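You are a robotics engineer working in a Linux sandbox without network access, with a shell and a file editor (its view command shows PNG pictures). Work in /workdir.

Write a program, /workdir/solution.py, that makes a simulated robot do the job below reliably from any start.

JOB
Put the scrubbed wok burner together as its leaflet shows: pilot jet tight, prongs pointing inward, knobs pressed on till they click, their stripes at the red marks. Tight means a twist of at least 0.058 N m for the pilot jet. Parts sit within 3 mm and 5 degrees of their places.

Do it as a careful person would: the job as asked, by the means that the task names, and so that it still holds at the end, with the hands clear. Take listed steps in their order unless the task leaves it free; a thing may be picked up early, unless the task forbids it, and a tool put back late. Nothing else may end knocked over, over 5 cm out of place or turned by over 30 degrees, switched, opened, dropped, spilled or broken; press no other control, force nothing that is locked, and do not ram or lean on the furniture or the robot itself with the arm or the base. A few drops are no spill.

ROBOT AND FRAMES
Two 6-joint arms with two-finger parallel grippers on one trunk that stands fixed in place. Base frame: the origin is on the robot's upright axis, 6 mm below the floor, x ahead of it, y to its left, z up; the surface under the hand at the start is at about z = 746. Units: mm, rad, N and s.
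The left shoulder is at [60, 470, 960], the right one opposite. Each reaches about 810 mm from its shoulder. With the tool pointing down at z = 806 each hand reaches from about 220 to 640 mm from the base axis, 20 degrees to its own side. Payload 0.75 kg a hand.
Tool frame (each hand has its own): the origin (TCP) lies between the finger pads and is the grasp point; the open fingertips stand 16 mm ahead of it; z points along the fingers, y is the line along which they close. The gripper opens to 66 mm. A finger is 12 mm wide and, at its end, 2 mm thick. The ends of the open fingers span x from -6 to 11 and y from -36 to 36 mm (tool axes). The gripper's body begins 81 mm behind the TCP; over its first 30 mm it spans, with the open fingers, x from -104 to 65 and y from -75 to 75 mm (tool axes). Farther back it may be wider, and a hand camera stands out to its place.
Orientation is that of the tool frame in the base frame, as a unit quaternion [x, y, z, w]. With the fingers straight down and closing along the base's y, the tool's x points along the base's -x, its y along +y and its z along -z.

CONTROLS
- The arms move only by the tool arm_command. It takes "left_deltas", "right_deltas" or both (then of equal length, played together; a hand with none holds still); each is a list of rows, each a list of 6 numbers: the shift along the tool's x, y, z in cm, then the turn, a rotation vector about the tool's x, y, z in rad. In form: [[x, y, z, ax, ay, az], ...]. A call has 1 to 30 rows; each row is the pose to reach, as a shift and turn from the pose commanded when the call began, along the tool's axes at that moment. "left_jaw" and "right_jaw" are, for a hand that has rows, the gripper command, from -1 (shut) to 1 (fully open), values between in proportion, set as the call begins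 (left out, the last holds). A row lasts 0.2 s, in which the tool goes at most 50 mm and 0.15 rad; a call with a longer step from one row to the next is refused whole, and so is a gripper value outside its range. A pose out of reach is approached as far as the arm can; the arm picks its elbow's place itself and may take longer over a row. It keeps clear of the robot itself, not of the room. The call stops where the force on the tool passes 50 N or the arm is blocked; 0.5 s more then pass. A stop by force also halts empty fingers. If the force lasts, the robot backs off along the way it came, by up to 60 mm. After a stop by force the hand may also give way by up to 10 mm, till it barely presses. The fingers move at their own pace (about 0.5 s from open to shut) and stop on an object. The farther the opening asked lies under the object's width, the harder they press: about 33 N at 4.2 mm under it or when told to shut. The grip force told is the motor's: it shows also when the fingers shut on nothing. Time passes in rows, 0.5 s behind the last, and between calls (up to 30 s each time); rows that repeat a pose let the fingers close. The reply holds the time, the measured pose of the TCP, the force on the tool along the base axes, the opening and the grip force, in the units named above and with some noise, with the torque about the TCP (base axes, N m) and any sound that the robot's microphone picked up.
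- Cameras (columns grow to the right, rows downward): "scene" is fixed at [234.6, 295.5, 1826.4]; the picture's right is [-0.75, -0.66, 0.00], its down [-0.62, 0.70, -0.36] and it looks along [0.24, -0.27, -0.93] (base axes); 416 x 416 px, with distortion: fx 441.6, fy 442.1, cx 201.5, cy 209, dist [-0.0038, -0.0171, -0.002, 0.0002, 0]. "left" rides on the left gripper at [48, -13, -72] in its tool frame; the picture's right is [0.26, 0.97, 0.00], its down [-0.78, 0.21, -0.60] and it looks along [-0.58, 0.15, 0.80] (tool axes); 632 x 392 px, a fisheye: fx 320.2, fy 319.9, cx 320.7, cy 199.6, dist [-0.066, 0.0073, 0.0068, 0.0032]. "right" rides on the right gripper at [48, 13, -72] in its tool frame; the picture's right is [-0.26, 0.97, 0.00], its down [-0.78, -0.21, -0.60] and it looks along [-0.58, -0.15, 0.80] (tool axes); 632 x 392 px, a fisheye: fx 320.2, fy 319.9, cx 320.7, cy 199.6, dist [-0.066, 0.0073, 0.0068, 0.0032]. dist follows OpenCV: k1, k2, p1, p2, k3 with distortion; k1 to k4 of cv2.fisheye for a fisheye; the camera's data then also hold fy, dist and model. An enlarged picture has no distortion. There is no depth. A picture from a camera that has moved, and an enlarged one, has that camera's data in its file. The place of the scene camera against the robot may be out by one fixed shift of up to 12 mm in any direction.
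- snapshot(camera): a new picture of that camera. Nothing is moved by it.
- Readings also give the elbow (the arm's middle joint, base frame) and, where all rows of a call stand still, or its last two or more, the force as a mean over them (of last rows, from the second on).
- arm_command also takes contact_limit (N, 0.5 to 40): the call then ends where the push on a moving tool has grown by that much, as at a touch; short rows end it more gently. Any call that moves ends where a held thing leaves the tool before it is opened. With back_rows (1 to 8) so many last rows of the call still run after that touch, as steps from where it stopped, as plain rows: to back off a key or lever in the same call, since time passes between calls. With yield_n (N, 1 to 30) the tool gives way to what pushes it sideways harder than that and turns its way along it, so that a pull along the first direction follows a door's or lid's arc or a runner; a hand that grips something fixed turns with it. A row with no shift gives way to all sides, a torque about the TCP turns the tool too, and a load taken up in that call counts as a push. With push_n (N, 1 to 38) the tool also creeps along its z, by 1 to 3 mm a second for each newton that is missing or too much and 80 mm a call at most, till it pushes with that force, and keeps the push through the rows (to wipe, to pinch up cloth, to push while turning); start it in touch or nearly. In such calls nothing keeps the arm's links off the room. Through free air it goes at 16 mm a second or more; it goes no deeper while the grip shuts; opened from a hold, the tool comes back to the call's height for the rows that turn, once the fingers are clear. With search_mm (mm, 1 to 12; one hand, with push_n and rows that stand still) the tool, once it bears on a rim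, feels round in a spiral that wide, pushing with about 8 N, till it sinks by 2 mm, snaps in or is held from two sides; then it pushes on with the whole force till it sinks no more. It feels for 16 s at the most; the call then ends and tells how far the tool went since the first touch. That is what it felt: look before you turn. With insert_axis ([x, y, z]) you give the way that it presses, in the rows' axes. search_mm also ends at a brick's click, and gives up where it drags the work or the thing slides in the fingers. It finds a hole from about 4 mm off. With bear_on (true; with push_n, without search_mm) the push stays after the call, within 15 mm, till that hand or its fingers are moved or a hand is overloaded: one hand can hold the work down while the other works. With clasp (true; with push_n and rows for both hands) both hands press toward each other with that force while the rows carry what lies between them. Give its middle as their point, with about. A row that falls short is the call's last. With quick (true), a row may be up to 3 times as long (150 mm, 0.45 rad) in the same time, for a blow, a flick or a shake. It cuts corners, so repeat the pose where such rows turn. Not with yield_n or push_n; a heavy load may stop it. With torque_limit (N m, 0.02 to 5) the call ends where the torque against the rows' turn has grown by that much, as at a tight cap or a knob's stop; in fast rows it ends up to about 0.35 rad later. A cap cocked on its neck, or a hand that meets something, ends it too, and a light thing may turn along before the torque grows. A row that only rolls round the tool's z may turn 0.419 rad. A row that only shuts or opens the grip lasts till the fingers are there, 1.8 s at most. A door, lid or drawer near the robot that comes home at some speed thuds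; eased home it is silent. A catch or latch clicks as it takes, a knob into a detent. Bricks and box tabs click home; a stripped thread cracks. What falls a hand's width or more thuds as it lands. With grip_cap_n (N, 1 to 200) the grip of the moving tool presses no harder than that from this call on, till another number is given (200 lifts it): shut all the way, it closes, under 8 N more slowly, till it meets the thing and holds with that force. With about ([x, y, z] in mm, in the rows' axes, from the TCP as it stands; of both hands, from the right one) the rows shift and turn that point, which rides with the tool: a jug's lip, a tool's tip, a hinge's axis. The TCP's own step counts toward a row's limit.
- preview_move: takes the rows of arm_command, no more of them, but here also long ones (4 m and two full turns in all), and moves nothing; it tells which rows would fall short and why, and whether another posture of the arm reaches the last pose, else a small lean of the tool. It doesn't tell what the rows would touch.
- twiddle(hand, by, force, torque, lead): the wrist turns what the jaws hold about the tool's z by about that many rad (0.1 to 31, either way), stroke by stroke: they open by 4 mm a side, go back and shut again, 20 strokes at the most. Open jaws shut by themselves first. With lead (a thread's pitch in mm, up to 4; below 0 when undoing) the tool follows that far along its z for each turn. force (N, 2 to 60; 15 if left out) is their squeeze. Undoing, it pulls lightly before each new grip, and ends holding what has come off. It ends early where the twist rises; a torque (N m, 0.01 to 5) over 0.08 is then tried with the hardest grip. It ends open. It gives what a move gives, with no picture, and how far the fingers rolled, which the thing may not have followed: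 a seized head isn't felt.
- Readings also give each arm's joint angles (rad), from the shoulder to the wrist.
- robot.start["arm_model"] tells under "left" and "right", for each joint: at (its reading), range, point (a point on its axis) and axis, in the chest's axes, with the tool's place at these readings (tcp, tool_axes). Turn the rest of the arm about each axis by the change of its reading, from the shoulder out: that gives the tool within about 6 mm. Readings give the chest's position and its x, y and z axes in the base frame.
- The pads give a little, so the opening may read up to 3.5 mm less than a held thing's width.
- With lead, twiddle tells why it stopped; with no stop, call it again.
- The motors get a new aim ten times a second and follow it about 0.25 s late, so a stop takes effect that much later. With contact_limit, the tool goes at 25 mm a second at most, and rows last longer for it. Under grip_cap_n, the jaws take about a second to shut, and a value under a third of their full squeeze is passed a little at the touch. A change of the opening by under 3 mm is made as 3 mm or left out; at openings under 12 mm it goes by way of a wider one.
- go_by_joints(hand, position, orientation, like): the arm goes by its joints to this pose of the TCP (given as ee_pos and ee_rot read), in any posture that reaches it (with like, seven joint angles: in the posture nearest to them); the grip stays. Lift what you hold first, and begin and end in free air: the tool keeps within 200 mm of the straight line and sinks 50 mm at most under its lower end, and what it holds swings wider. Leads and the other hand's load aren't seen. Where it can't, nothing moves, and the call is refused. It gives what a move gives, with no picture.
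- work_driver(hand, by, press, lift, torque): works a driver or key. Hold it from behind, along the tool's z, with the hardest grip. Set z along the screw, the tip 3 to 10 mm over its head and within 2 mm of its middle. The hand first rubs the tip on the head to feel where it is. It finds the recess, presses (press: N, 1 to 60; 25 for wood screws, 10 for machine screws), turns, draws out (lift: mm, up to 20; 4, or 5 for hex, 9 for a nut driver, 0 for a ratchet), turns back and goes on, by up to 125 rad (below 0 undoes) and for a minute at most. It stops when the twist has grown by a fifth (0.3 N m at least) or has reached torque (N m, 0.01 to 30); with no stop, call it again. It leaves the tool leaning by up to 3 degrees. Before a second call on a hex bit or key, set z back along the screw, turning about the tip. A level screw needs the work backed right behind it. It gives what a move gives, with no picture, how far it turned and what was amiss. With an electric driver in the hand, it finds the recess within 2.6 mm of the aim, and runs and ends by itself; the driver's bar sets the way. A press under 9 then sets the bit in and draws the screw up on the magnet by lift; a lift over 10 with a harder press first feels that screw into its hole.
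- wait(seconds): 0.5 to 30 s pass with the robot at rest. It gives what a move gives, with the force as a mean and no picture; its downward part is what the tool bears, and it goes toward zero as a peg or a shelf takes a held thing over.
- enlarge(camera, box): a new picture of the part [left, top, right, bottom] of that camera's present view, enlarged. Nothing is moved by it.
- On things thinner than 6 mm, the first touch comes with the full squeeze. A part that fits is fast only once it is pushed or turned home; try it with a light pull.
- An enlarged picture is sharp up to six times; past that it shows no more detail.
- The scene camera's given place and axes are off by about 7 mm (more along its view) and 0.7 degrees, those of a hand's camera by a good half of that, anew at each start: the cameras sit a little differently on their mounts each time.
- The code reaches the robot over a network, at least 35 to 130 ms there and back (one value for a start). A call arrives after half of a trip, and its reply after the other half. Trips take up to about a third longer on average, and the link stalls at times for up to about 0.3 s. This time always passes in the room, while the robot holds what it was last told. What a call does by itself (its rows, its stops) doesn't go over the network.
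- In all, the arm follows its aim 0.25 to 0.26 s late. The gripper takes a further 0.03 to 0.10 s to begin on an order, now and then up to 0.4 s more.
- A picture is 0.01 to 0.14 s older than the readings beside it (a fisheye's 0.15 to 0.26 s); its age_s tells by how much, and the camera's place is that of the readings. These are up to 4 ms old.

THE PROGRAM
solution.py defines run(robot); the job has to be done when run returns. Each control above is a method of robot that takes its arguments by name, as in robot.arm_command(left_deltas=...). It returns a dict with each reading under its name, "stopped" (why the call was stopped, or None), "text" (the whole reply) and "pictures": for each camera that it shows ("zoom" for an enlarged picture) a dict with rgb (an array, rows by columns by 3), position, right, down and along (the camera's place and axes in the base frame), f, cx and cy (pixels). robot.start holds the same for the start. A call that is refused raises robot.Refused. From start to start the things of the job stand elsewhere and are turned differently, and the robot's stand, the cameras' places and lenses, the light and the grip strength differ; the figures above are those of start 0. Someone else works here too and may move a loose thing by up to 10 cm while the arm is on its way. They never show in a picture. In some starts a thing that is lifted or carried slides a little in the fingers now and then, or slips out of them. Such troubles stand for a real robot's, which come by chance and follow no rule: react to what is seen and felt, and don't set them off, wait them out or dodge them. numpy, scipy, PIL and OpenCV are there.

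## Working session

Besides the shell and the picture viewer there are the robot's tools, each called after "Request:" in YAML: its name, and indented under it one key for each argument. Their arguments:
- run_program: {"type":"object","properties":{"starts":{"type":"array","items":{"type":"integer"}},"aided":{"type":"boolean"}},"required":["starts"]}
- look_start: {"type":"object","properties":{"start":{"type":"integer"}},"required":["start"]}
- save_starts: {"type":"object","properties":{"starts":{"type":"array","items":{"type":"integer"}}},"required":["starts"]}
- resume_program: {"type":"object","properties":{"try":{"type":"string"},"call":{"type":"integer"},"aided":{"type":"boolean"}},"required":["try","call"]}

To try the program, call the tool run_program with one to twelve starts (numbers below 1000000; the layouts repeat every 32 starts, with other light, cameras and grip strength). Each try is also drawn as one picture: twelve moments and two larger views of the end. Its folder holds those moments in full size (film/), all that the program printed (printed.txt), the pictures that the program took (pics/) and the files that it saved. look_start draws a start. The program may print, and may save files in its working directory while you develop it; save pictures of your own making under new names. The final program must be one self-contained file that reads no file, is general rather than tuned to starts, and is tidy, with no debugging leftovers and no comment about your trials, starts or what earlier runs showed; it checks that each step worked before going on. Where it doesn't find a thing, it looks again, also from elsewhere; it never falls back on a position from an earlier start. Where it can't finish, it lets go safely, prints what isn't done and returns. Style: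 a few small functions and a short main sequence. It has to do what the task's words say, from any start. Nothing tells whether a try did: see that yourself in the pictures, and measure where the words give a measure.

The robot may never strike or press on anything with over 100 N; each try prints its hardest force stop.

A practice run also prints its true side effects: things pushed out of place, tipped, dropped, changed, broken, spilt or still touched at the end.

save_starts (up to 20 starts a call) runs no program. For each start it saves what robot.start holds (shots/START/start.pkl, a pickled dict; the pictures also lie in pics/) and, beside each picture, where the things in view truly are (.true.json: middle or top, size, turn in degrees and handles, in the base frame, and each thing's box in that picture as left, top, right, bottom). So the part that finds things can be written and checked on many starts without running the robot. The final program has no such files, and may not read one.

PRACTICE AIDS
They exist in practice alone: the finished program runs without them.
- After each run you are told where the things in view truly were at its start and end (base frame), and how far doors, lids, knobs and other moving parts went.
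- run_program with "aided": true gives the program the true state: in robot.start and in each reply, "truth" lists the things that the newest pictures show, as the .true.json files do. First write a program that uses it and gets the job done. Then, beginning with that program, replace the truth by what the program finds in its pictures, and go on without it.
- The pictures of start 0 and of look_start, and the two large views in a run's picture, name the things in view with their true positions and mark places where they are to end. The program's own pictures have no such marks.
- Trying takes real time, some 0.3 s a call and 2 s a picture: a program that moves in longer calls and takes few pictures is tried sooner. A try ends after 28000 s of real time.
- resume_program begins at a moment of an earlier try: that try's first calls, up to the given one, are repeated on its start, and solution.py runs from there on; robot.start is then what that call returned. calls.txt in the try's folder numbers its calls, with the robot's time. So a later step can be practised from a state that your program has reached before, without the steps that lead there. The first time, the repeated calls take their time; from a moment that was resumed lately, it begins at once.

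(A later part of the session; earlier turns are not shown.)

```bash
cd /workdir && cat src/7plan.py src/8bench.py
```

```text
# ---------------------------------------------------------------- planning

class Terrain:
    """The heights of all that stands on the table, on a grid."""
    CELL, CORNER, CELLS = 2, np.array([-500, -700]), np.array([450, 700])

    def __init__(self, things):
        x, y = np.meshgrid(*[c + self.CELL * np.arange(n) for c, n in zip(self.CORNER, self.CELLS)], indexing="ij")
        deck, board = (abs(x + 25) <= 133) & (abs(y) <= 108), (abs(x + 10) <= 170) & (abs(y) <= 370)
        leaflet, cloth = (x > 160) & (abs(y) < 240), (y > 380) & (abs(x + 30) < 140)
        self.exact = np.select([deck, board, leaflet, cloth], [0, BOARD_TOP, 4 * (x - 170), np.minimum(.6 * (y - 445), 100)], TABLE_TOP)
        for shape, T in [(BODY, ORIGIN), (BOARD, ORIGIN), *things]:
            points = apply(T, shape.cloud(1.7))
            np.maximum.at(self.exact, self.cells(points), points[:, 2])
        self.near, self.wide = [cv2.dilate(self.exact, cv2.getStructuringElement(cv2.MORPH_ELLIPSE, (n, n))) for n in (3, 11)]
        self.firm = cv2.erode(np.where(leaflet | cloth, TABLE_TOP, self.exact), np.ones((5, 5)))

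    def cells(self, points):
        index = np.clip(np.rint((points[..., :2] - self.CORNER) / self.CELL), 0, self.CELLS - 1).astype(int)
        return index[..., 0], index[..., 1]

    def gap(self, poses, points, heights):
        """How far the points, carried to each of the poses, stay above the heights."""
        p = points @ np.swapaxes(poses[..., :3, :3], -1, -2) + poses[..., None, :3, 3]
        return (p[..., 2] - heights[self.cells(p)]).min(-1)

    def landing(self, shape, R, eye, ray):
        """The pose of a shape, turned by R, that has come down along a ray with its middle until it rests."""
        centred, height = shift(*-apply(R, shape.middle)) @ R, BOARD_TOP + 20
        for _ in range(3):
            height -= self.gap(shift(*eye + ray * (height - eye[2]) / ray[2]) @ centred, shape.cloud(5), self.firm)
        return shift(*eye + ray * (height - eye[2]) / ray[2]) @ centred

    def crowding(self, poses, opening):
        """How closely tool poses pass the things around them: infinite where they would touch."""
        tips, rest = fingertips(opening).cloud(5), np.r_[knuckles(opening).cloud(12), PALM.cloud(12)]
        rest = rest[rest[:, 2] > -142]
        near = np.minimum(self.gap(poses, tips, self.near), self.gap(poses, rest, self.near) - 4)
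        wide = np.minimum(self.gap(poses, tips, self.wide), self.gap(poses, rest, self.wide) - 14)
        return np.where(near > 0, np.clip(-wide / 5, 0, 2), np.inf)

    def headroom(self, T, points, margin):
        """How far a pose has to rise for the points that it carries to pass over everything."""
        return max(0., margin - self.gap(T, points, self.wide))


def options(arms, kind, pose, terrain, seating=False):
    """For each arm and grip, the cost of holding a part in a pose, and the tool's pose in the part's frame."""
    holds, costs, best = kind.alike[:, None] @ np.array([g["pose"] for g in kind.grips]), [], []
    tools = pose @ holds
    slant = np.arccos(np.clip(-tools[..., 2, 2], -1, 1))
    for arm in arms:
        cost = strain(arm.solve(tools))
        for move in [shift(z=35)] + [about(pose[:3, 3], turn("z", -a * DEG)) for a in (30, 60) if seating and kind is JET]:
            cost = np.maximum(cost, strain(arm.solve(move @ tools)))
        cost += 3 * slant ** 2 - tools[..., 2, 0] + [g["penalty"] / 2 for g in kind.grips]
        cost[slant > 72 * DEG] = np.inf
        for k, grip in enumerate(kind.grips):
            cost[np.argsort(cost[:, k])[14:], k] = np.inf
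            left = np.isfinite(cost[:, k])
            if left.any():
                cost[left, k] += terrain.crowding(tools[left, k], min(grip["width"] + 6, 66) if seating else grip["opening"])
        costs.append(cost.min(0))
        best.append(holds[cost.argmin(0), np.arange(len(kind.grips))])
    return np.concatenate(costs), np.concatenate(best)


def stands(kind, terrain):
    """Free places to set a part down for a new grip: the pose to let go in, and the pose in which it then rests."""
    if kind is PRONG:
        return [(T @ R, T @ R) for T in SOCKETS + HOLDERS for R in spins(2) if terrain.gap(T, np.array([[0, 0, 20]]), terrain.near) > 0]
    turns = [(R, R) for R in spins(1 if kind.round else 8)]
    if kind is JET:
        turns += [(R, R) for R in spins(8) @ turn("y", np.pi / 2)]
    if kind is KNOB:
        turns += [(R @ turn("x", lean * DEG), R) for R in spins(8) for lean in (35, -35)]
    places = [shift(-260, y, TABLE_TOP) for y in range(-240, 161, 80)]
    clear = lathe([(r, 1) for r in np.arange(0, kind.shape.radius + 5, 10)]).reshape(-1, 3)
    return [tuple(T @ shift(z=-apply(R, kind.shape.cloud(5))[:, 2].min()) @ R for R in pair)
            for T in places if terrain.gap(T, clear, terrain.wide) > 0 for pair in turns]


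class Move:
    """One arm's taking a part and setting it down at a goal."""
    DETOUR = 3

    def __init__(self, arms, part, goal, taking, giving, later):
        k = np.argmin(taking[0] + giving[0])
        self.arm, self.other = arms if k < len(part.kind.grips) else arms[::-1]
        self.part, self.grip, self.cost, self.last = part, part.kind.grips[k % len(part.kind.grips)], taking[0][k] + giving[0][k] + later, not later
        self.hold, self.goal = taking[1][k], goal @ giving[1][k] @ inv(taking[1][k])


def plan(bench, part, seat):
    """The first move of the best way to bring a part to its seat, by way of up to two stands."""
    arms, kind, terrain = bench.arms, part.kind, Terrain(bench.things(part))
    around = Terrain([t for t in bench.things(part) if norm(t[1][:2, 3]) > 5]) if kind is RING else terrain
    taking, seating = options(arms, kind, part.pose, terrain), options(arms, kind, shift(z=kind.drop) @ seat, around, True)
    moves, detour = [Move(arms, part, seat, taking, seating, 0)], Move.DETOUR * (2 if kind is PRONG else 1)
    if moves[0].cost > taking[0].min() + seating[0].min() + detour:
        places = stands(kind, terrain)
        giving = [options(arms, kind, put, terrain) for put, _ in places]
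        retaking = np.array([g[0] if np.allclose(put, rest) else options(arms, kind, rest, terrain)[0] + 3 for g, (put, rest) in zip(giving, places)])
        if places:
            later = (retaking + seating[0]).min(1) + detour
            later = np.minimum(later, ((retaking[:, None] + np.array([g[0] for g in giving])).min(2) + later).min(1) + detour)
            moves += [Move(arms, part, put, taking, g, cost) for (put, _), g, cost in zip(places, giving, later)]
    return min(moves, key=lambda move: move.cost)


# ---------------------------------------------------------------- the workplace

class Part:
    def __init__(self, kind, pose=None):
        self.kind, self.pose, self.spread, self.seat = kind, pose, blur(1, .02), None

    def middle(self):
        return apply(self.pose, self.kind.shape.middle)


def viewpoint(arm, point, swing, tilt, roll, distance):
    """A tool pose from which the camera sees a point between the fingertips, or the nearest that the arm reaches."""
    away = unit((point - arm.base[:3, 3]) * [1, 1, 0])
    R = turn("z", np.arctan2(away[1], away[0]) + swing * DEG) @ turn("y", np.pi - tilt * DEG) @ turn("z", roll * DEG)
    T = shift(*point) @ R @ shift(*-arm.mount[:3, 3] - distance * unit(arm.PAD - arm.mount[:3, 3]))
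    while arm.solve(T)[2] < .55 and (T[:3, 3] - arm.base[:3, 3]) @ away > 300:
        T = shift(*-10 * away) @ T
    return T


class Bench:
    """The robot's arms and cameras, and what is known of the parts."""
    LOOKOUTS = np.array([(-60, -280, -40), (-200, -40, -40), (-30, 260, -40), (40, 0, -20)])

    def __init__(self, robot):
        self.arms = []
        self.arms += [Arm(robot, name, self.arms) for name in ("left", "right")]
        self.scene = Camera(robot, "scene", self.arms)
        self.parts = [Part(PRONG, T) for T in HOLDERS] + [Part(kind) for kind in (GUARD, RING, FLAME, KNOB, KNOB, CROWN, INNER, JET)]

    def things(self, without=None):
        return [(p.kind.shape, p.pose) for p in self.parts if p is not without and p.pose is not None]

    def backdrop(self, without=None):
        return [(BODY, ORIGIN), *SURROUNDINGS, *self.things(without)]

    def find_burner(self):
        self.scene.mount = shift(-580, -10, -800) @ self.scene.lens.given
        picture = self.scene.zoom(np.zeros(3), 420)
        lock_roughly(picture, range(-16, 17, 4), 110)
        self.scene.mount = picture.pose
        pictures = [self.scene.zoom(np.array([-25, 0, 0]), 160), *[self.scene.zoom(p, 240) for p in self.LOOKOUTS[[0, 2]]]]
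        if lock(pictures, [(BODY, ORIGIN), (BOARD, ORIGIN)], SURROUNDINGS[::2], (10, .03), (8, 5, 3)) < .3:
            raise Mishap("the burner is not to be seen")
        self.scene.mount = pictures[0].pose
        stand = self.scene.mount @ inv(self.scene.lens.given)
        for arm in self.arms:
            arm.base = turn("z", twist_of(stand)[5]) @ shift(*-inv(stand)[:3, 3]) @ arm.shoulder

    def find(self, part, camera, views):
        """Searches some pictures of a camera for a part; tells whether it was found."""
        kind, terrain = part.kind, Terrain(self.things(part))
        for ray in spots(views, kind, self.things(part))[:6]:
            T = terrain.landing(kind.shape, turn("y", kind.tilts[0] * DEG), camera.eye()[:3, 3], ray)
            picture = camera.zoom(apply(T, kind.shape.middle), 2.5 * kind.shape.radius)
            score, T = search(picture, kind, ray, terrain, self.backdrop(part))
            if score > .5:
                part.pose, part.spread = T, blur((4, 4, 2), .1)
                return True
        return False

    def survey(self):
        """Finds every part whose place is not known: with the scene camera, and else with the hands' cameras."""
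        for arm in self.arms:
            self.park(arm, 1.2)
        views = [self.scene.zoom(point, 300) for point in self.LOOKOUTS]
        lost = [part for part in self.parts if part.pose is None and not self.find(part, self.scene, views)]
        for point, arm in zip(self.LOOKOUTS, [self.arms[k] for k in (1, 1, 0, 0)]):
            if lost:
                self.travel(arm, viewpoint(arm, point, 0, 0, 0, 350))
                views = [arm.snapshot()]
                lost = [part for part in lost if not self.find(part, arm, views)]
                self.park(arm)

    def calibrate(self, arm):
        """Finds how an arm's camera sits, by its fingers, and how its joints' readings err, by views of the burner."""
        views = []
        for swing, tilt, roll in ((0, 15, 0), (40, 10, 0), (-30, 20, 60), (-25, 35, 110), (0, 25, -70)):
            arm.follow(arm.solve(viewpoint(arm, np.array([-25, 0, 0]), swing * arm.side, tilt, roll * arm.side, 270)), pace=45, rest=2)
            views.append((arm.angles, arm.snapshot(), arm.zoom(np.array([-25, 0, 0]), 160)))
        pictures = [picture for view in views for picture in view[1:]]
        for picture in pictures:
            picture.pose, picture.masks = arm.mount, [(knuckles(66), inv(arm.mount))]
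        M, score, _ = fit(pictures, [(fingertips(66), ORIGIN)], (), arm.mount[:3, 3], (4, .005), (40, 30, 20, 10, 5, 3))
        arm.mount = inv(M) @ arm.mount
        for angles, whole, close in views:
            whole.pose = arm.pose(angles) @ arm.mount
            whole.masks = close.masks = [(shape, inv(arm.mount)) for shape, _ in arm.shapes()]
            lock_roughly(whole, (0,) if len(arm.sightings) > 2 else range(-8, 9, 4), 16 if len(arm.sightings) > 2 else 70)
            close.pose = whole.pose
            if lock([whole, close], [(BODY, ORIGIN)], self.backdrop()[1:], (5, .02), (5, 3)) > .5:
                arm.calibrate(angles, whole.pose)
        if score < .4 or len(arm.sightings) < 3:
            raise Mishap(f"the {arm.name} arm cannot be calibrated")

    def observe(self, arm, part, held=False):
        """Updates a part's pose from a picture of an arm's camera; returns the score, NaN where the part is hidden."""
        picture, doubt, shape = arm.look(part.middle()), blur(.7, .004), part.kind.shape
        if norm(part.middle()[:2]) < 160:
            masks, picture.masks = picture.masks, [*picture.masks, (shape, inv(picture.pose) @ part.pose)]
            M, score, cov = fit([picture], [(BODY, ORIGIN)], self.backdrop(part)[1:], part.middle(), doubt, (8, 5, 3))
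            picture.masks = masks
            if score > .4:
                picture.pose, doubt = inv(M) @ picture.pose, cov
        score, T, spread = track(picture, shape, part.pose, part.spread, self.backdrop(part), doubt + blur(.15, .004))
        if score > .35:
            part.pose, part.spread = T, spread
        return score

    def travel(self, arm, goal, carried=None, opening=None):
        """Swings an arm to a pose, raised at the shoulder as far as it needs to pass over everything."""
        points, terrain, other = hand_cloud(66), Terrain(self.things(carried)), self.other(arm)
        if carried:
            points = np.r_[points, apply(inv(arm.pose()) @ carried.pose, carried.kind.shape.cloud(8))]
        a, b = arm.angles, np.clip(arm.solve(goal), LOWEST - .06, HIGHEST + .02)
        first = np.where(np.arange(6) == 1, np.minimum(a, b), a) if overloaded(b, arm.load) else a
        for lift in np.arange(0, .6, .02)[:, None] * np.eye(6)[1]:
            if terrain.gap(arm.pose(np.linspace(first, b, 40) - lift), points, terrain.wide).min() > 20:
                break
        if cdist(np.concatenate([arm.bulk(q) for q in (*np.linspace(first, b, 12)[1:] - lift, b)]), other.bulk(other.angles)).min() < 50 and not other.load:
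            self.park(other)
        arm.follow(first - lift, b - lift, pace=26 if carried else 45, opening=opening)
        arm.follow(b, pace=22, rest=1)

    def other(self, arm):
        return self.arms[arm is self.arms[0]]

    def park(self, arm, swing=.1):
        q = np.array([arm.side * swing, -.35, 2.05, 0, 1.44, 0])
        if abs(arm.angles - q).max() > .1:
            self.travel(arm, arm.pose(q), opening=66)

    def watch(self, arm, part):
        """Takes an arm's camera to where it sees a part well, across the view of the other hand if that holds it."""
        other, terrain, point, views = self.other(arm), Terrain(self.things()), part.middle(), []
        sight, here = unit(point - other.eye()[:3, 3]), arm.pose()
        rival = np.concatenate([other.bulk(other.angles) - [0, 0, z] for z in (0, 40)])
        poses = [viewpoint(arm, point, swing, tilt, 0, distance + part.kind.shape.radius / 2)
                 for swing, tilt, distance in product((-50, -25, 0, 25, 50), (0, 15, 30), (200, 260, 330))]
        for T in [here, *poses]:
            q, eye = arm.solve(T), T @ arm.mount
            if terrain.gap(T, hand_cloud(66), terrain.wide) > 20 and (not other.load or cdist(rival, arm.bulk(q)).min() > 65):
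                arm.lens.pose = eye
                arm.lens.masks = [(s, inv(eye) @ P) for s, P in other.shapes()] + [(s, inv(arm.mount)) for s, _ in arm.shapes()]
                far = max(norm(point - eye[:3, 3]), 200)
                shown = Outline(arm.lens, [(part.kind.shape, part.pose)], self.backdrop(part)).weight.sum() * norm(point - eye[:3, 3])
                alike = (unit(point - eye[:3, 3]) @ sight) ** 2 * bool(other.load)
                views.append((strain(q) / 3 + far / 250 + 2 * alike - 3 * np.log(shown + 1) - .4 * (T is here), T))
        if not views:
            raise Mishap(f"no clear view of the {part.kind.name}")
        best = min(views, key=lambda view: view[0])[1]
        if best is not here:
            self.travel(arm, best, opening=66)
```

```bash
cd /workdir && cat src/9act.py src/dbg.py src/mk.sh src/x2.py; cat dev/lg.sh dev/ed.py dev/tq.py
```

```text
# ---------------------------------------------------------------- the job

def hover(bench, tool, opening, carried=None, hold=None):
    """The pose over a tool pose at which the hand, and what it carries, is above the things around."""
    points = hand_cloud(opening)
    if carried:
        points = np.r_[points, apply(inv(hold), carried.kind.shape.cloud(5))]
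    return shift(z=Terrain(bench.things(carried)).headroom(tool, points, 12)) @ tool


def pick(bench, move):
    """Grips a part and lifts it."""
    arm, part, grip = move.arm, move.part, move.grip
    bench.travel(arm, hover(bench, part.pose @ move.hold, 66), opening=66)
    part.spread += blur(1, .02)
    if bench.observe(arm, part) < .35:
        raise Mishap(f"the {part.kind.name} is no longer there")
    tool = part.pose @ move.hold
    arm.reach(hover(bench, tool, grip["opening"]), grip["opening"])
    arm.tare()
    if not arm.lower(tool, within=.8) and part.kind is RING:
        arm.lower(shift(z=-8) @ tool, within=None, push=2.5)
    arm.jaws(0)
    if abs(arm.opening - grip["width"]) > 8 or arm.opening < .5:
        raise Mishap(f"the grip missed the {part.kind.name}")
    move.hold = inv(part.pose) @ arm.pose()
    lift(bench, move)
    part.pose, part.spread = arm.pose() @ inv(move.hold), blur(2.5, .12)
    bench.observe(arm, part)
    move.hold = inv(part.pose) @ arm.pose()


def lift(bench, move):
    """Raises a part over its neighbours; one that is too heavy for the shoulder out there is drawn inward meanwhile."""
    arm, weight = move.arm, move.part.kind.weight
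    goal = shift(z=2 * weight) @ arm.pose()
    inward = unit((arm.base - goal)[:2, 3])
    while overloaded(arm.solve(goal), weight):
        goal = shift(*5 * inward, 1.5) @ goal
    goal = hover(bench, goal, arm.opening, move.part, move.hold)
    arm.reach(shift(z=2 * weight) @ goal)
    arm.load = weight
    if arm.pose()[2, 3] < goal[2, 3] - 6:
        arm.reach(goal)


def gauge(bench, move, spread):
    """Measures with both cameras how a part sits in the hand."""
    part = move.part
    part.pose, part.spread = move.arm.pose() @ inv(move.hold), spread
    if not any([bench.observe(arm, part) > .35 for arm in (move.other, move.arm)]):
        raise Mishap(f"the {part.kind.name} is not in the hand")
    move.hold = inv(part.pose) @ move.arm.pose()


def misfit(part, seat):
    """How far a part is beside and above a seat (mm), and how much it is tilted and turned (degrees)."""
    T = inv(seat) @ part.pose
    return norm(T[:2, 3]), T[2, 3], np.arccos(min(T[2, 2], 1)) / DEG, 0 if part.kind.round else abs(np.arctan2(T[1, 0], T[0, 0])) / DEG


def let_go(bench, arm):
    arm.jaws(min(arm.opening + 8, 66))
    arm.load = 0
    arm.reach(hover(bench, arm.pose(), arm.opening))


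def insert(bench, move):
    """Lines a held part up over its goal and lowers it; tells whether it went in."""
    arm, kind = move.arm, move.part.kind

    def over(height):
        return shift(z=height) @ move.goal @ move.hold, inv(move.hold)[:3, 3]
    gauge(bench, move, blur(2, .08))
    arm.reach(over(max((move.part.pose - move.goal)[2, 3] - 2, kind.depth + 9))[0])
    arm.tare()
    touched = arm.lower(*over(kind.depth + 7), within=1)
    gauge(bench, move, blur(1, .03))
    if not (touched or arm.lower(*over(kind.depth + 1.5), within=1 if kind.drop else .3)):
        arm.lower(*over(kind.drop or -2), within=None, push=5)
    gauge(bench, move, blur(2, .08))
    return (move.part.pose - move.goal)[2, 3] < (25 if kind.drop else kind.depth / 2)


def place(bench, move):
    """Carries a part to its goal and sets it down there."""
    arm, part, kind = move.arm, move.part, move.part.kind
    bench.travel(arm, hover(bench, move.goal @ move.hold, arm.opening, part, move.hold), part)
    part.pose = arm.pose() @ inv(move.hold)
    if not move.last and kind is not PRONG:
        arm.tare()
        arm.lower(shift(z=-3) @ move.goal @ move.hold, within=None, push=2.5)
    else:
        bench.watch(move.other, part)
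        if not any(insert(bench, move) for _ in range(5)):
            raise Mishap(f"the {kind.name} does not go in")
    part.pose = arm.pose() @ inv(move.hold)
    let_go(bench, arm)
    part.pose, part.spread = move.goal, blur(2, .08)
    bench.observe(move.other if move.last else arm, part)
    say("   placed", np.round(misfit(part, move.goal), 1), part.pose[:3, 3].round(1))


def install(bench, kind, seat):
    for _ in range(4):
        move = min((plan(bench, part, seat) for part in bench.parts if part.kind is kind and part.seat is None), key=lambda m: m.cost)
        bench.watch(move.arm, move.part)
        if not bench.observe(move.arm, move.part) > .35:
            move.part.pose = None
            bench.survey()
            continue
        move = plan(bench, move.part, seat)
        if np.isinf(move.cost):
            raise Mishap(f"the {kind.name} cannot be reached")
        pick(bench, move)
        place(bench, move)
        if move.last:
            move.part.seat = seat
            return


def prepare(bench):
    for arm in bench.arms:
        arm.jump(np.array([-.6 * arm.side, 0, 1.75, 0, 1.39, 0]))
        arm.follow(np.array([1.2 * arm.side, -.35, 2.05, 0, 1.44, 0]), pace=45, opening=66)
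    bench.find_burner()
    bench.survey()
    for arm in bench.arms:
        bench.calibrate(arm)
        bench.park(arm)


STEPS = [(JET, STUD @ shift(z=2.8)), (INNER, ORIGIN), (CROWN, shift(z=32.8)), (RING, ORIGIN), (FLAME, shift(z=26)), (GUARD, ORIGIN),
         *[(PRONG, T) for T in SOCKETS], *[(KNOB, T @ shift(z=3.2)) for T in SHAFTS]]


import pickle,time as _t,traceback,os
np.set_printoptions(suppress=True,linewidth=220,precision=1)
_L=open('log.txt','w');_N=[0,0];_T0=_t.time();_B=[];_truth={};_TT={}
def say(*a): print('[%d]'%_N[0],*a,file=_L,flush=True)
class _R:
    def __init__(s,r): s.r=r;s.start=r.start;s.Refused=r.Refused
    def __getattr__(s,n):
        def f(**k):
            t=_t.time();x=getattr(s.r,n)(**k);_N[0]+=1;_TT[n]=_TT.get(n,0)+_t.time()-t
            if n in('snapshot','enlarge'):
                if x.get('truth'): _truth['t']=x['truth']
            else:
                ex=[l for l in x['text'].split('\n') if not l.startswith(('time','left','right','chest','truth','stops so'))]
                if ex or x['stopped']: say('!!',x['stopped'],ex)
            return x
        return f
def _draw(pic,things,others):
    I=(255*(pic.rgb/255.)**.7).astype('u1')
    for th,ot in zip(things,others):
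        o=Outline(pic,[th],ot)
        if not len(o.points): continue
        pl,st=o.peaks(o.points,3);now=pic.project(o.points)
        good=(st*np.exp(-(pl-(now*o.normal).sum(1)[:,None])**2/4.5)).max(1)
        for p,g in zip(now,good): cv2.circle(I,tuple(int(v) for v in p*16),10,(0,255,0) if g>.4 else (255,0,255),-1,cv2.LINE_AA,4)
    cv2.putText(I,str(_N[0]),(4,20),0,.7,(255,255,0),2);cv2.imwrite('o%04d.jpg'%_N[0],I[...,::-1])
def _tw(T): return twist_of(T)*[1,1,1,57.3,57.3,57.3]
_KINDS={id(k.shape):k for k in (JET,INNER,CROWN,RING,FLAME,GUARD,PRONG,KNOB)}
def _tr(kind,T):
    if 'W' not in _truth: return ''
    c=[(apply(_truth['W'],t['centre'])-apply(T,kind.shape.middle),t['tilt']) for t in _truth.get('t',[]) if t['name']==kind.name]
    return 'truth%s t%d'%min(c,key=lambda x:norm(x[0])) if c else ''
_track=track
def track(picture,shape,T,spread,others,doubt):
    r=_track(picture,shape,T,spread,others,doubt);k=_KINDS[id(shape)];m=apply(T,shape.middle)
    say('  track',k.name,'%.2f'%r[0],'moved',_tw(about(-m,r[1]@inv(T))),'sd',np.sqrt(np.diag(r[2]))*[1,1,1,57,57,57],'at',r[1][:3,3],'t%.1f'%np.degrees(np.arccos(min(1,r[1][2,2]))),_tr(k,r[1]))
    _draw(picture,[(shape,r[1]),(BODY,ORIGIN)],[others,[(shape,r[1]),*others[1:]]])
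    nm=lambda L:[(_KINDS[id(s)].name,P) for s,P in L if id(s) in _KINDS]
    pickle.dump(dict(png=cv2.imencode('.png',picture.rgb)[1],pose=picture.pose,focus=picture.focus,centre=picture.centre,fisheye=picture.fisheye,masks=[P for _,P in picture.masks],op=[a.opening for a in _B[0].arms],kind=k.name,T=T,spread=spread,others=nm(others),doubt=doubt,result=r),open('t%04d.pkl'%_N[0],'wb'))
    return r
_fit=fit
def fit(pictures,things,*a,**k):
    r=_fit(pictures,things,*a,**k)
    if things[0][0] is BODY and len(a)==4: say('  lock %.2f'%r[1],_tw(about(-a[1],r[0])),'sd',np.sqrt(np.diag(r[2]))[:3])
    return r
_search=search
def search(picture,kind,ray,terrain,others):
    r=_search(picture,kind,ray,terrain,others)
    if r[1] is None: say('  search',kind.name,'none');return r
    say('  search',kind.name,'%.2f'%r[0],r[1][:3,3],'t%.0f'%np.degrees(np.arccos(min(1,r[1][2,2]))),_tr(kind,r[1]));_draw(picture,[(kind.shape,r[1])],[others]);return r
def _wrap(owner,name,before=None,after=None):
    f=owner[name] if isinstance(owner,dict) else getattr(owner,name)
    def g(*a,**k):
        if before: say(name,*before(*a,**k))
        n=_N[0];r=f(*a,**k)
        if after: say(' ',name,'n=%d'%(_N[0]-n),*after(r,*a,**k))
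        return r
    owner.__setitem__(name,g) if isinstance(owner,dict) else setattr(owner,name,g)
def _mv(b,m,*a):
    return (m.part.kind.name,m.arm.name,'slant %.0f'%np.degrees(np.arccos(-m.hold[2,2])),'up' if m.hold[2,0]>0 else 'down','w',m.grip['width'],'op',m.arm.opening,'cost %.1f'%m.cost,'last' if m.last else 'stand',m.goal[:3,3],'time',m.arm.reply['time'],'real %.0f'%(_t.time()-_T0))
_wrap(globals(),'pick',_mv);_wrap(globals(),'place',_mv)
_wrap(Arm,'lower',None,lambda r,s,goal,point=Arm.PAD,*a,**k:(r,'F %.1f/%.1f'%(s.support,s.idle),apply(s.pose(),point)-apply(goal,point),_tw(s.pose()@inv(goal))[3:],'q',np.array2string(s.angles,precision=2)))
_wrap(Arm,'jaws',None,lambda r,s,o,**k:(o,s.opening,s.reply[s.name+'_grasp_force']))
def _cal(r,b,s):
    d=np.array([_tw(inv(s.pose(q))@T) for q,T in s.sightings]);return (s.name,len(d),'rms',np.array2string(np.sqrt((d*d).mean(0)),precision=2),s.errors[:6]*57.3,s.errors[6:],'mount',s.mount[:3,3])
_wrap(Bench,'calibrate',None,_cal)
_send=Arm.send;_S=[]
def _snd(s,aims,*a,**k):
    try: _send(s,aims,*a,**k)
    finally: _S.append(dict(n=_N[0],arm=s.name,aim=s.aim,q=s.angles,way=s.way,pose=s.pose(),F=s.reply[s.name+'_wrist_force'],M=s.reply[s.name+'_ft_torque'],op=s.opening,g=s.reply[s.name+'_grasp_force'],by=[f.name for f in traceback.extract_stack()[-6:-1]]))
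Arm.send=_snd
_mi=Mishap.__init__
def _minit(s,*a): say('MISHAP',*a);_mi(s,*a)
Mishap.__init__=_minit
_bi=Bench.__init__
def _binit(s,r): _B.append(s);_bi(s,r)
Bench.__init__=_binit
def keep(b):
    pickle.dump(dict(W=_truth.get('W'),scene=(b.scene.mount,b.scene.lens),arms=[{k:v for k,v in a.__dict__.items() if k not in('robot','hands','lens','reply')} for a in b.arms],parts=[(p.pose,p.spread,p.seat) for p in b.parts],n=_N[0]) if 0 else
      dict(W=_truth.get('W'),scene=b.scene.mount,arms=[{k:v for k,v in a.__dict__.items() if k not in('robot','hands','lens')} for a in b.arms],parts=[(p.pose,p.spread,p.seat) for p in b.parts],n=_N[0]),open('k%04d.pkl'%_N[0],'wb'));say('KEPT')
def restore(robot,run,n):
    import glob
    d=glob.glob('/workdir/runs/%s*'%run)[0];k=pickle.load(open(d+'/k%04d.pkl'%n,'rb'));robot.start=pickle.load(open(d+'/start.pkl','rb'));pickle.dump(robot.start,open('start.pkl','wb'))
    b=Bench(robot);b.scene.mount=k['scene'];_N[0]=n
    if k['W'] is not None: _truth['W']=k['W']
    for a,x in zip(b.arms,k['arms']): a.__dict__.update(x)
    for p,x in zip(b.parts,k['parts']): p.pose,p.spread,p.seat=x
    return b
def run(robot):
    t=[t for t in robot.start.get('truth',[]) if 'body' in t['name']]
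    if t: t=t[0];_truth['W']=inv(shift(*t['centre'][:2],t['foot_top_z'][0]+45)@turn('z',(t['yaw']+90)*DEG)@shift(17.5))
    pickle.dump(robot.start,open('start.pkl','wb'))
    try: main(_R(robot))
    finally: pickle.dump(_S,open('sends.pkl','wb'));print('real %.0f s'%(_t.time()-_T0),{k:round(v) for k,v in _TT.items()})
#!/bin/bash
cd /workdir/src
cat 1geo.py 2parts.py 3vis.py 4kin.py 5arm.py 6see.py 7plan.py 8bench.py $(ls 9*.py 2>/dev/null) > /tmp/core.py
cat /tmp/core.py "$@" > ../solution.py
def main(robot):
    b=restore(robot,'017_start1',180)
    for kind,seat in STEPS[3:10]:
        install(b,kind,seat);keep(b)
#!/bin/bash
# compact log: lg.sh RUN [from] [to]
d=$(ls -d /workdir/runs/$1* | head -1)
grep -v ' lock ' $d/log.txt | awk -F'[][]' -v a=${2:-0} -v b=${3:-99999} '$2>=a && $2<=b' | sed -E 's/ sd \[[^]]*\]//; s/ +/ /g; s/\[ /[/g; s/ \]/]/g; s/ q \[.*//' | cut -c1-170
import os,re
os.chdir('/workdir/src')
def sub(fn,a,b,cnt=1):
    s=open(fn).read();assert a in s,(fn,a);open(fn,'w').write(s.replace(a,b,cnt))
def put(fn,name,code):
    """replace def/class `name` (first match) by code"""
    s=open(fn).read();m=re.search(r'^( *)(def|class) %s\b'%name,s,re.M);assert m,(fn,name)
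    e=re.compile(r'\n+(?= {0,%d}\S)|\n*\Z'%len(m[1])).search(s,m.end())
    code=code.strip('\n')
    open(fn,'w').write(s[:m.start()]+code+s[e.start() if code else e.end():])
from util import *
def tau(s):
    q=s['q'];now=forward(q);mv=forward(q+1e-5*np.eye(6))
    J=np.c_[(mv[:,:3,3]-now[:3,3])/1000,twist_of(mv@inv(now))[:,3:]].T/1e-5
    return J.T@np.r_[s['F'],s['M']]
def plot(panels,fn,W=420,H=320,cols=3):
    out=[]
    for title,series in panels:
        I=np.full((H,W,3),255,'u1');X=np.concatenate([s[0] for s in series]);Y=np.concatenate([s[1] for s in series])
        x0,x1,y0,y1=X.min(),X.max(),Y.min(),Y.max();f=lambda x,y:(int(40+(x-x0)/(x1-x0+1e-9)*(W-50)),int(H-20-(y-y0)/(y1-y0+1e-9)*(H-40)))
        def ticks(a,b):
            st=10**np.floor(np.log10((b-a)/2+1e-12));st*=1 if (b-a)/st<8 else 2 if (b-a)/st<16 else 5
            return np.arange(np.ceil(a/st),np.floor(b/st)+1)*st
        for t in ticks(x0,x1): cv2.line(I,f(t,y0),f(t,y1),(220,)*3);cv2.putText(I,'%g'%t,(f(t,y0)[0]-10,H-5),0,.35,(0,0,0))
        for t in ticks(y0,y1): cv2.line(I,f(x0,t),f(x1,t),(220,)*3);cv2.putText(I,'%g'%round(t,6),(2,f(x0,t)[1]+3),0,.35,(0,0,0))
        for (x,y),c in zip(series,[(255,0,0),(0,0,255),(0,160,0),(0,0,0),(200,0,200),(0,160,200)]):
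            for a,b in zip(x,y): cv2.circle(I,f(a,b),2,c,-1)
        cv2.putText(I,title,(50,14),0,.45,(0,0,0));out.append(I)
    while len(out)%cols: out.append(out[0]*0+255)
    cv2.imwrite(fn,np.vstack([np.hstack(out[i:i+cols]) for i in range(0,len(out),cols)]))
if __name__=='__main__':
    S=[s for r in sys.argv[1:] for s in pickle.load(open(glob.glob('/workdir/runs/%s*/sends.pkl'%r)[0],'rb')) if s['arm']=='right']
    L=np.array([(s['q']-s['aim'])*1000 for s in S]);T=np.array([tau(s) for s in S]);g=np.array([s['g']>10 for s in S])
    plot([('joint %d'%j,[(L[~g,j],T[~g,j]),(L[g,j],T[g,j])]) for j in range(6)],'/tmp/m.png')
```

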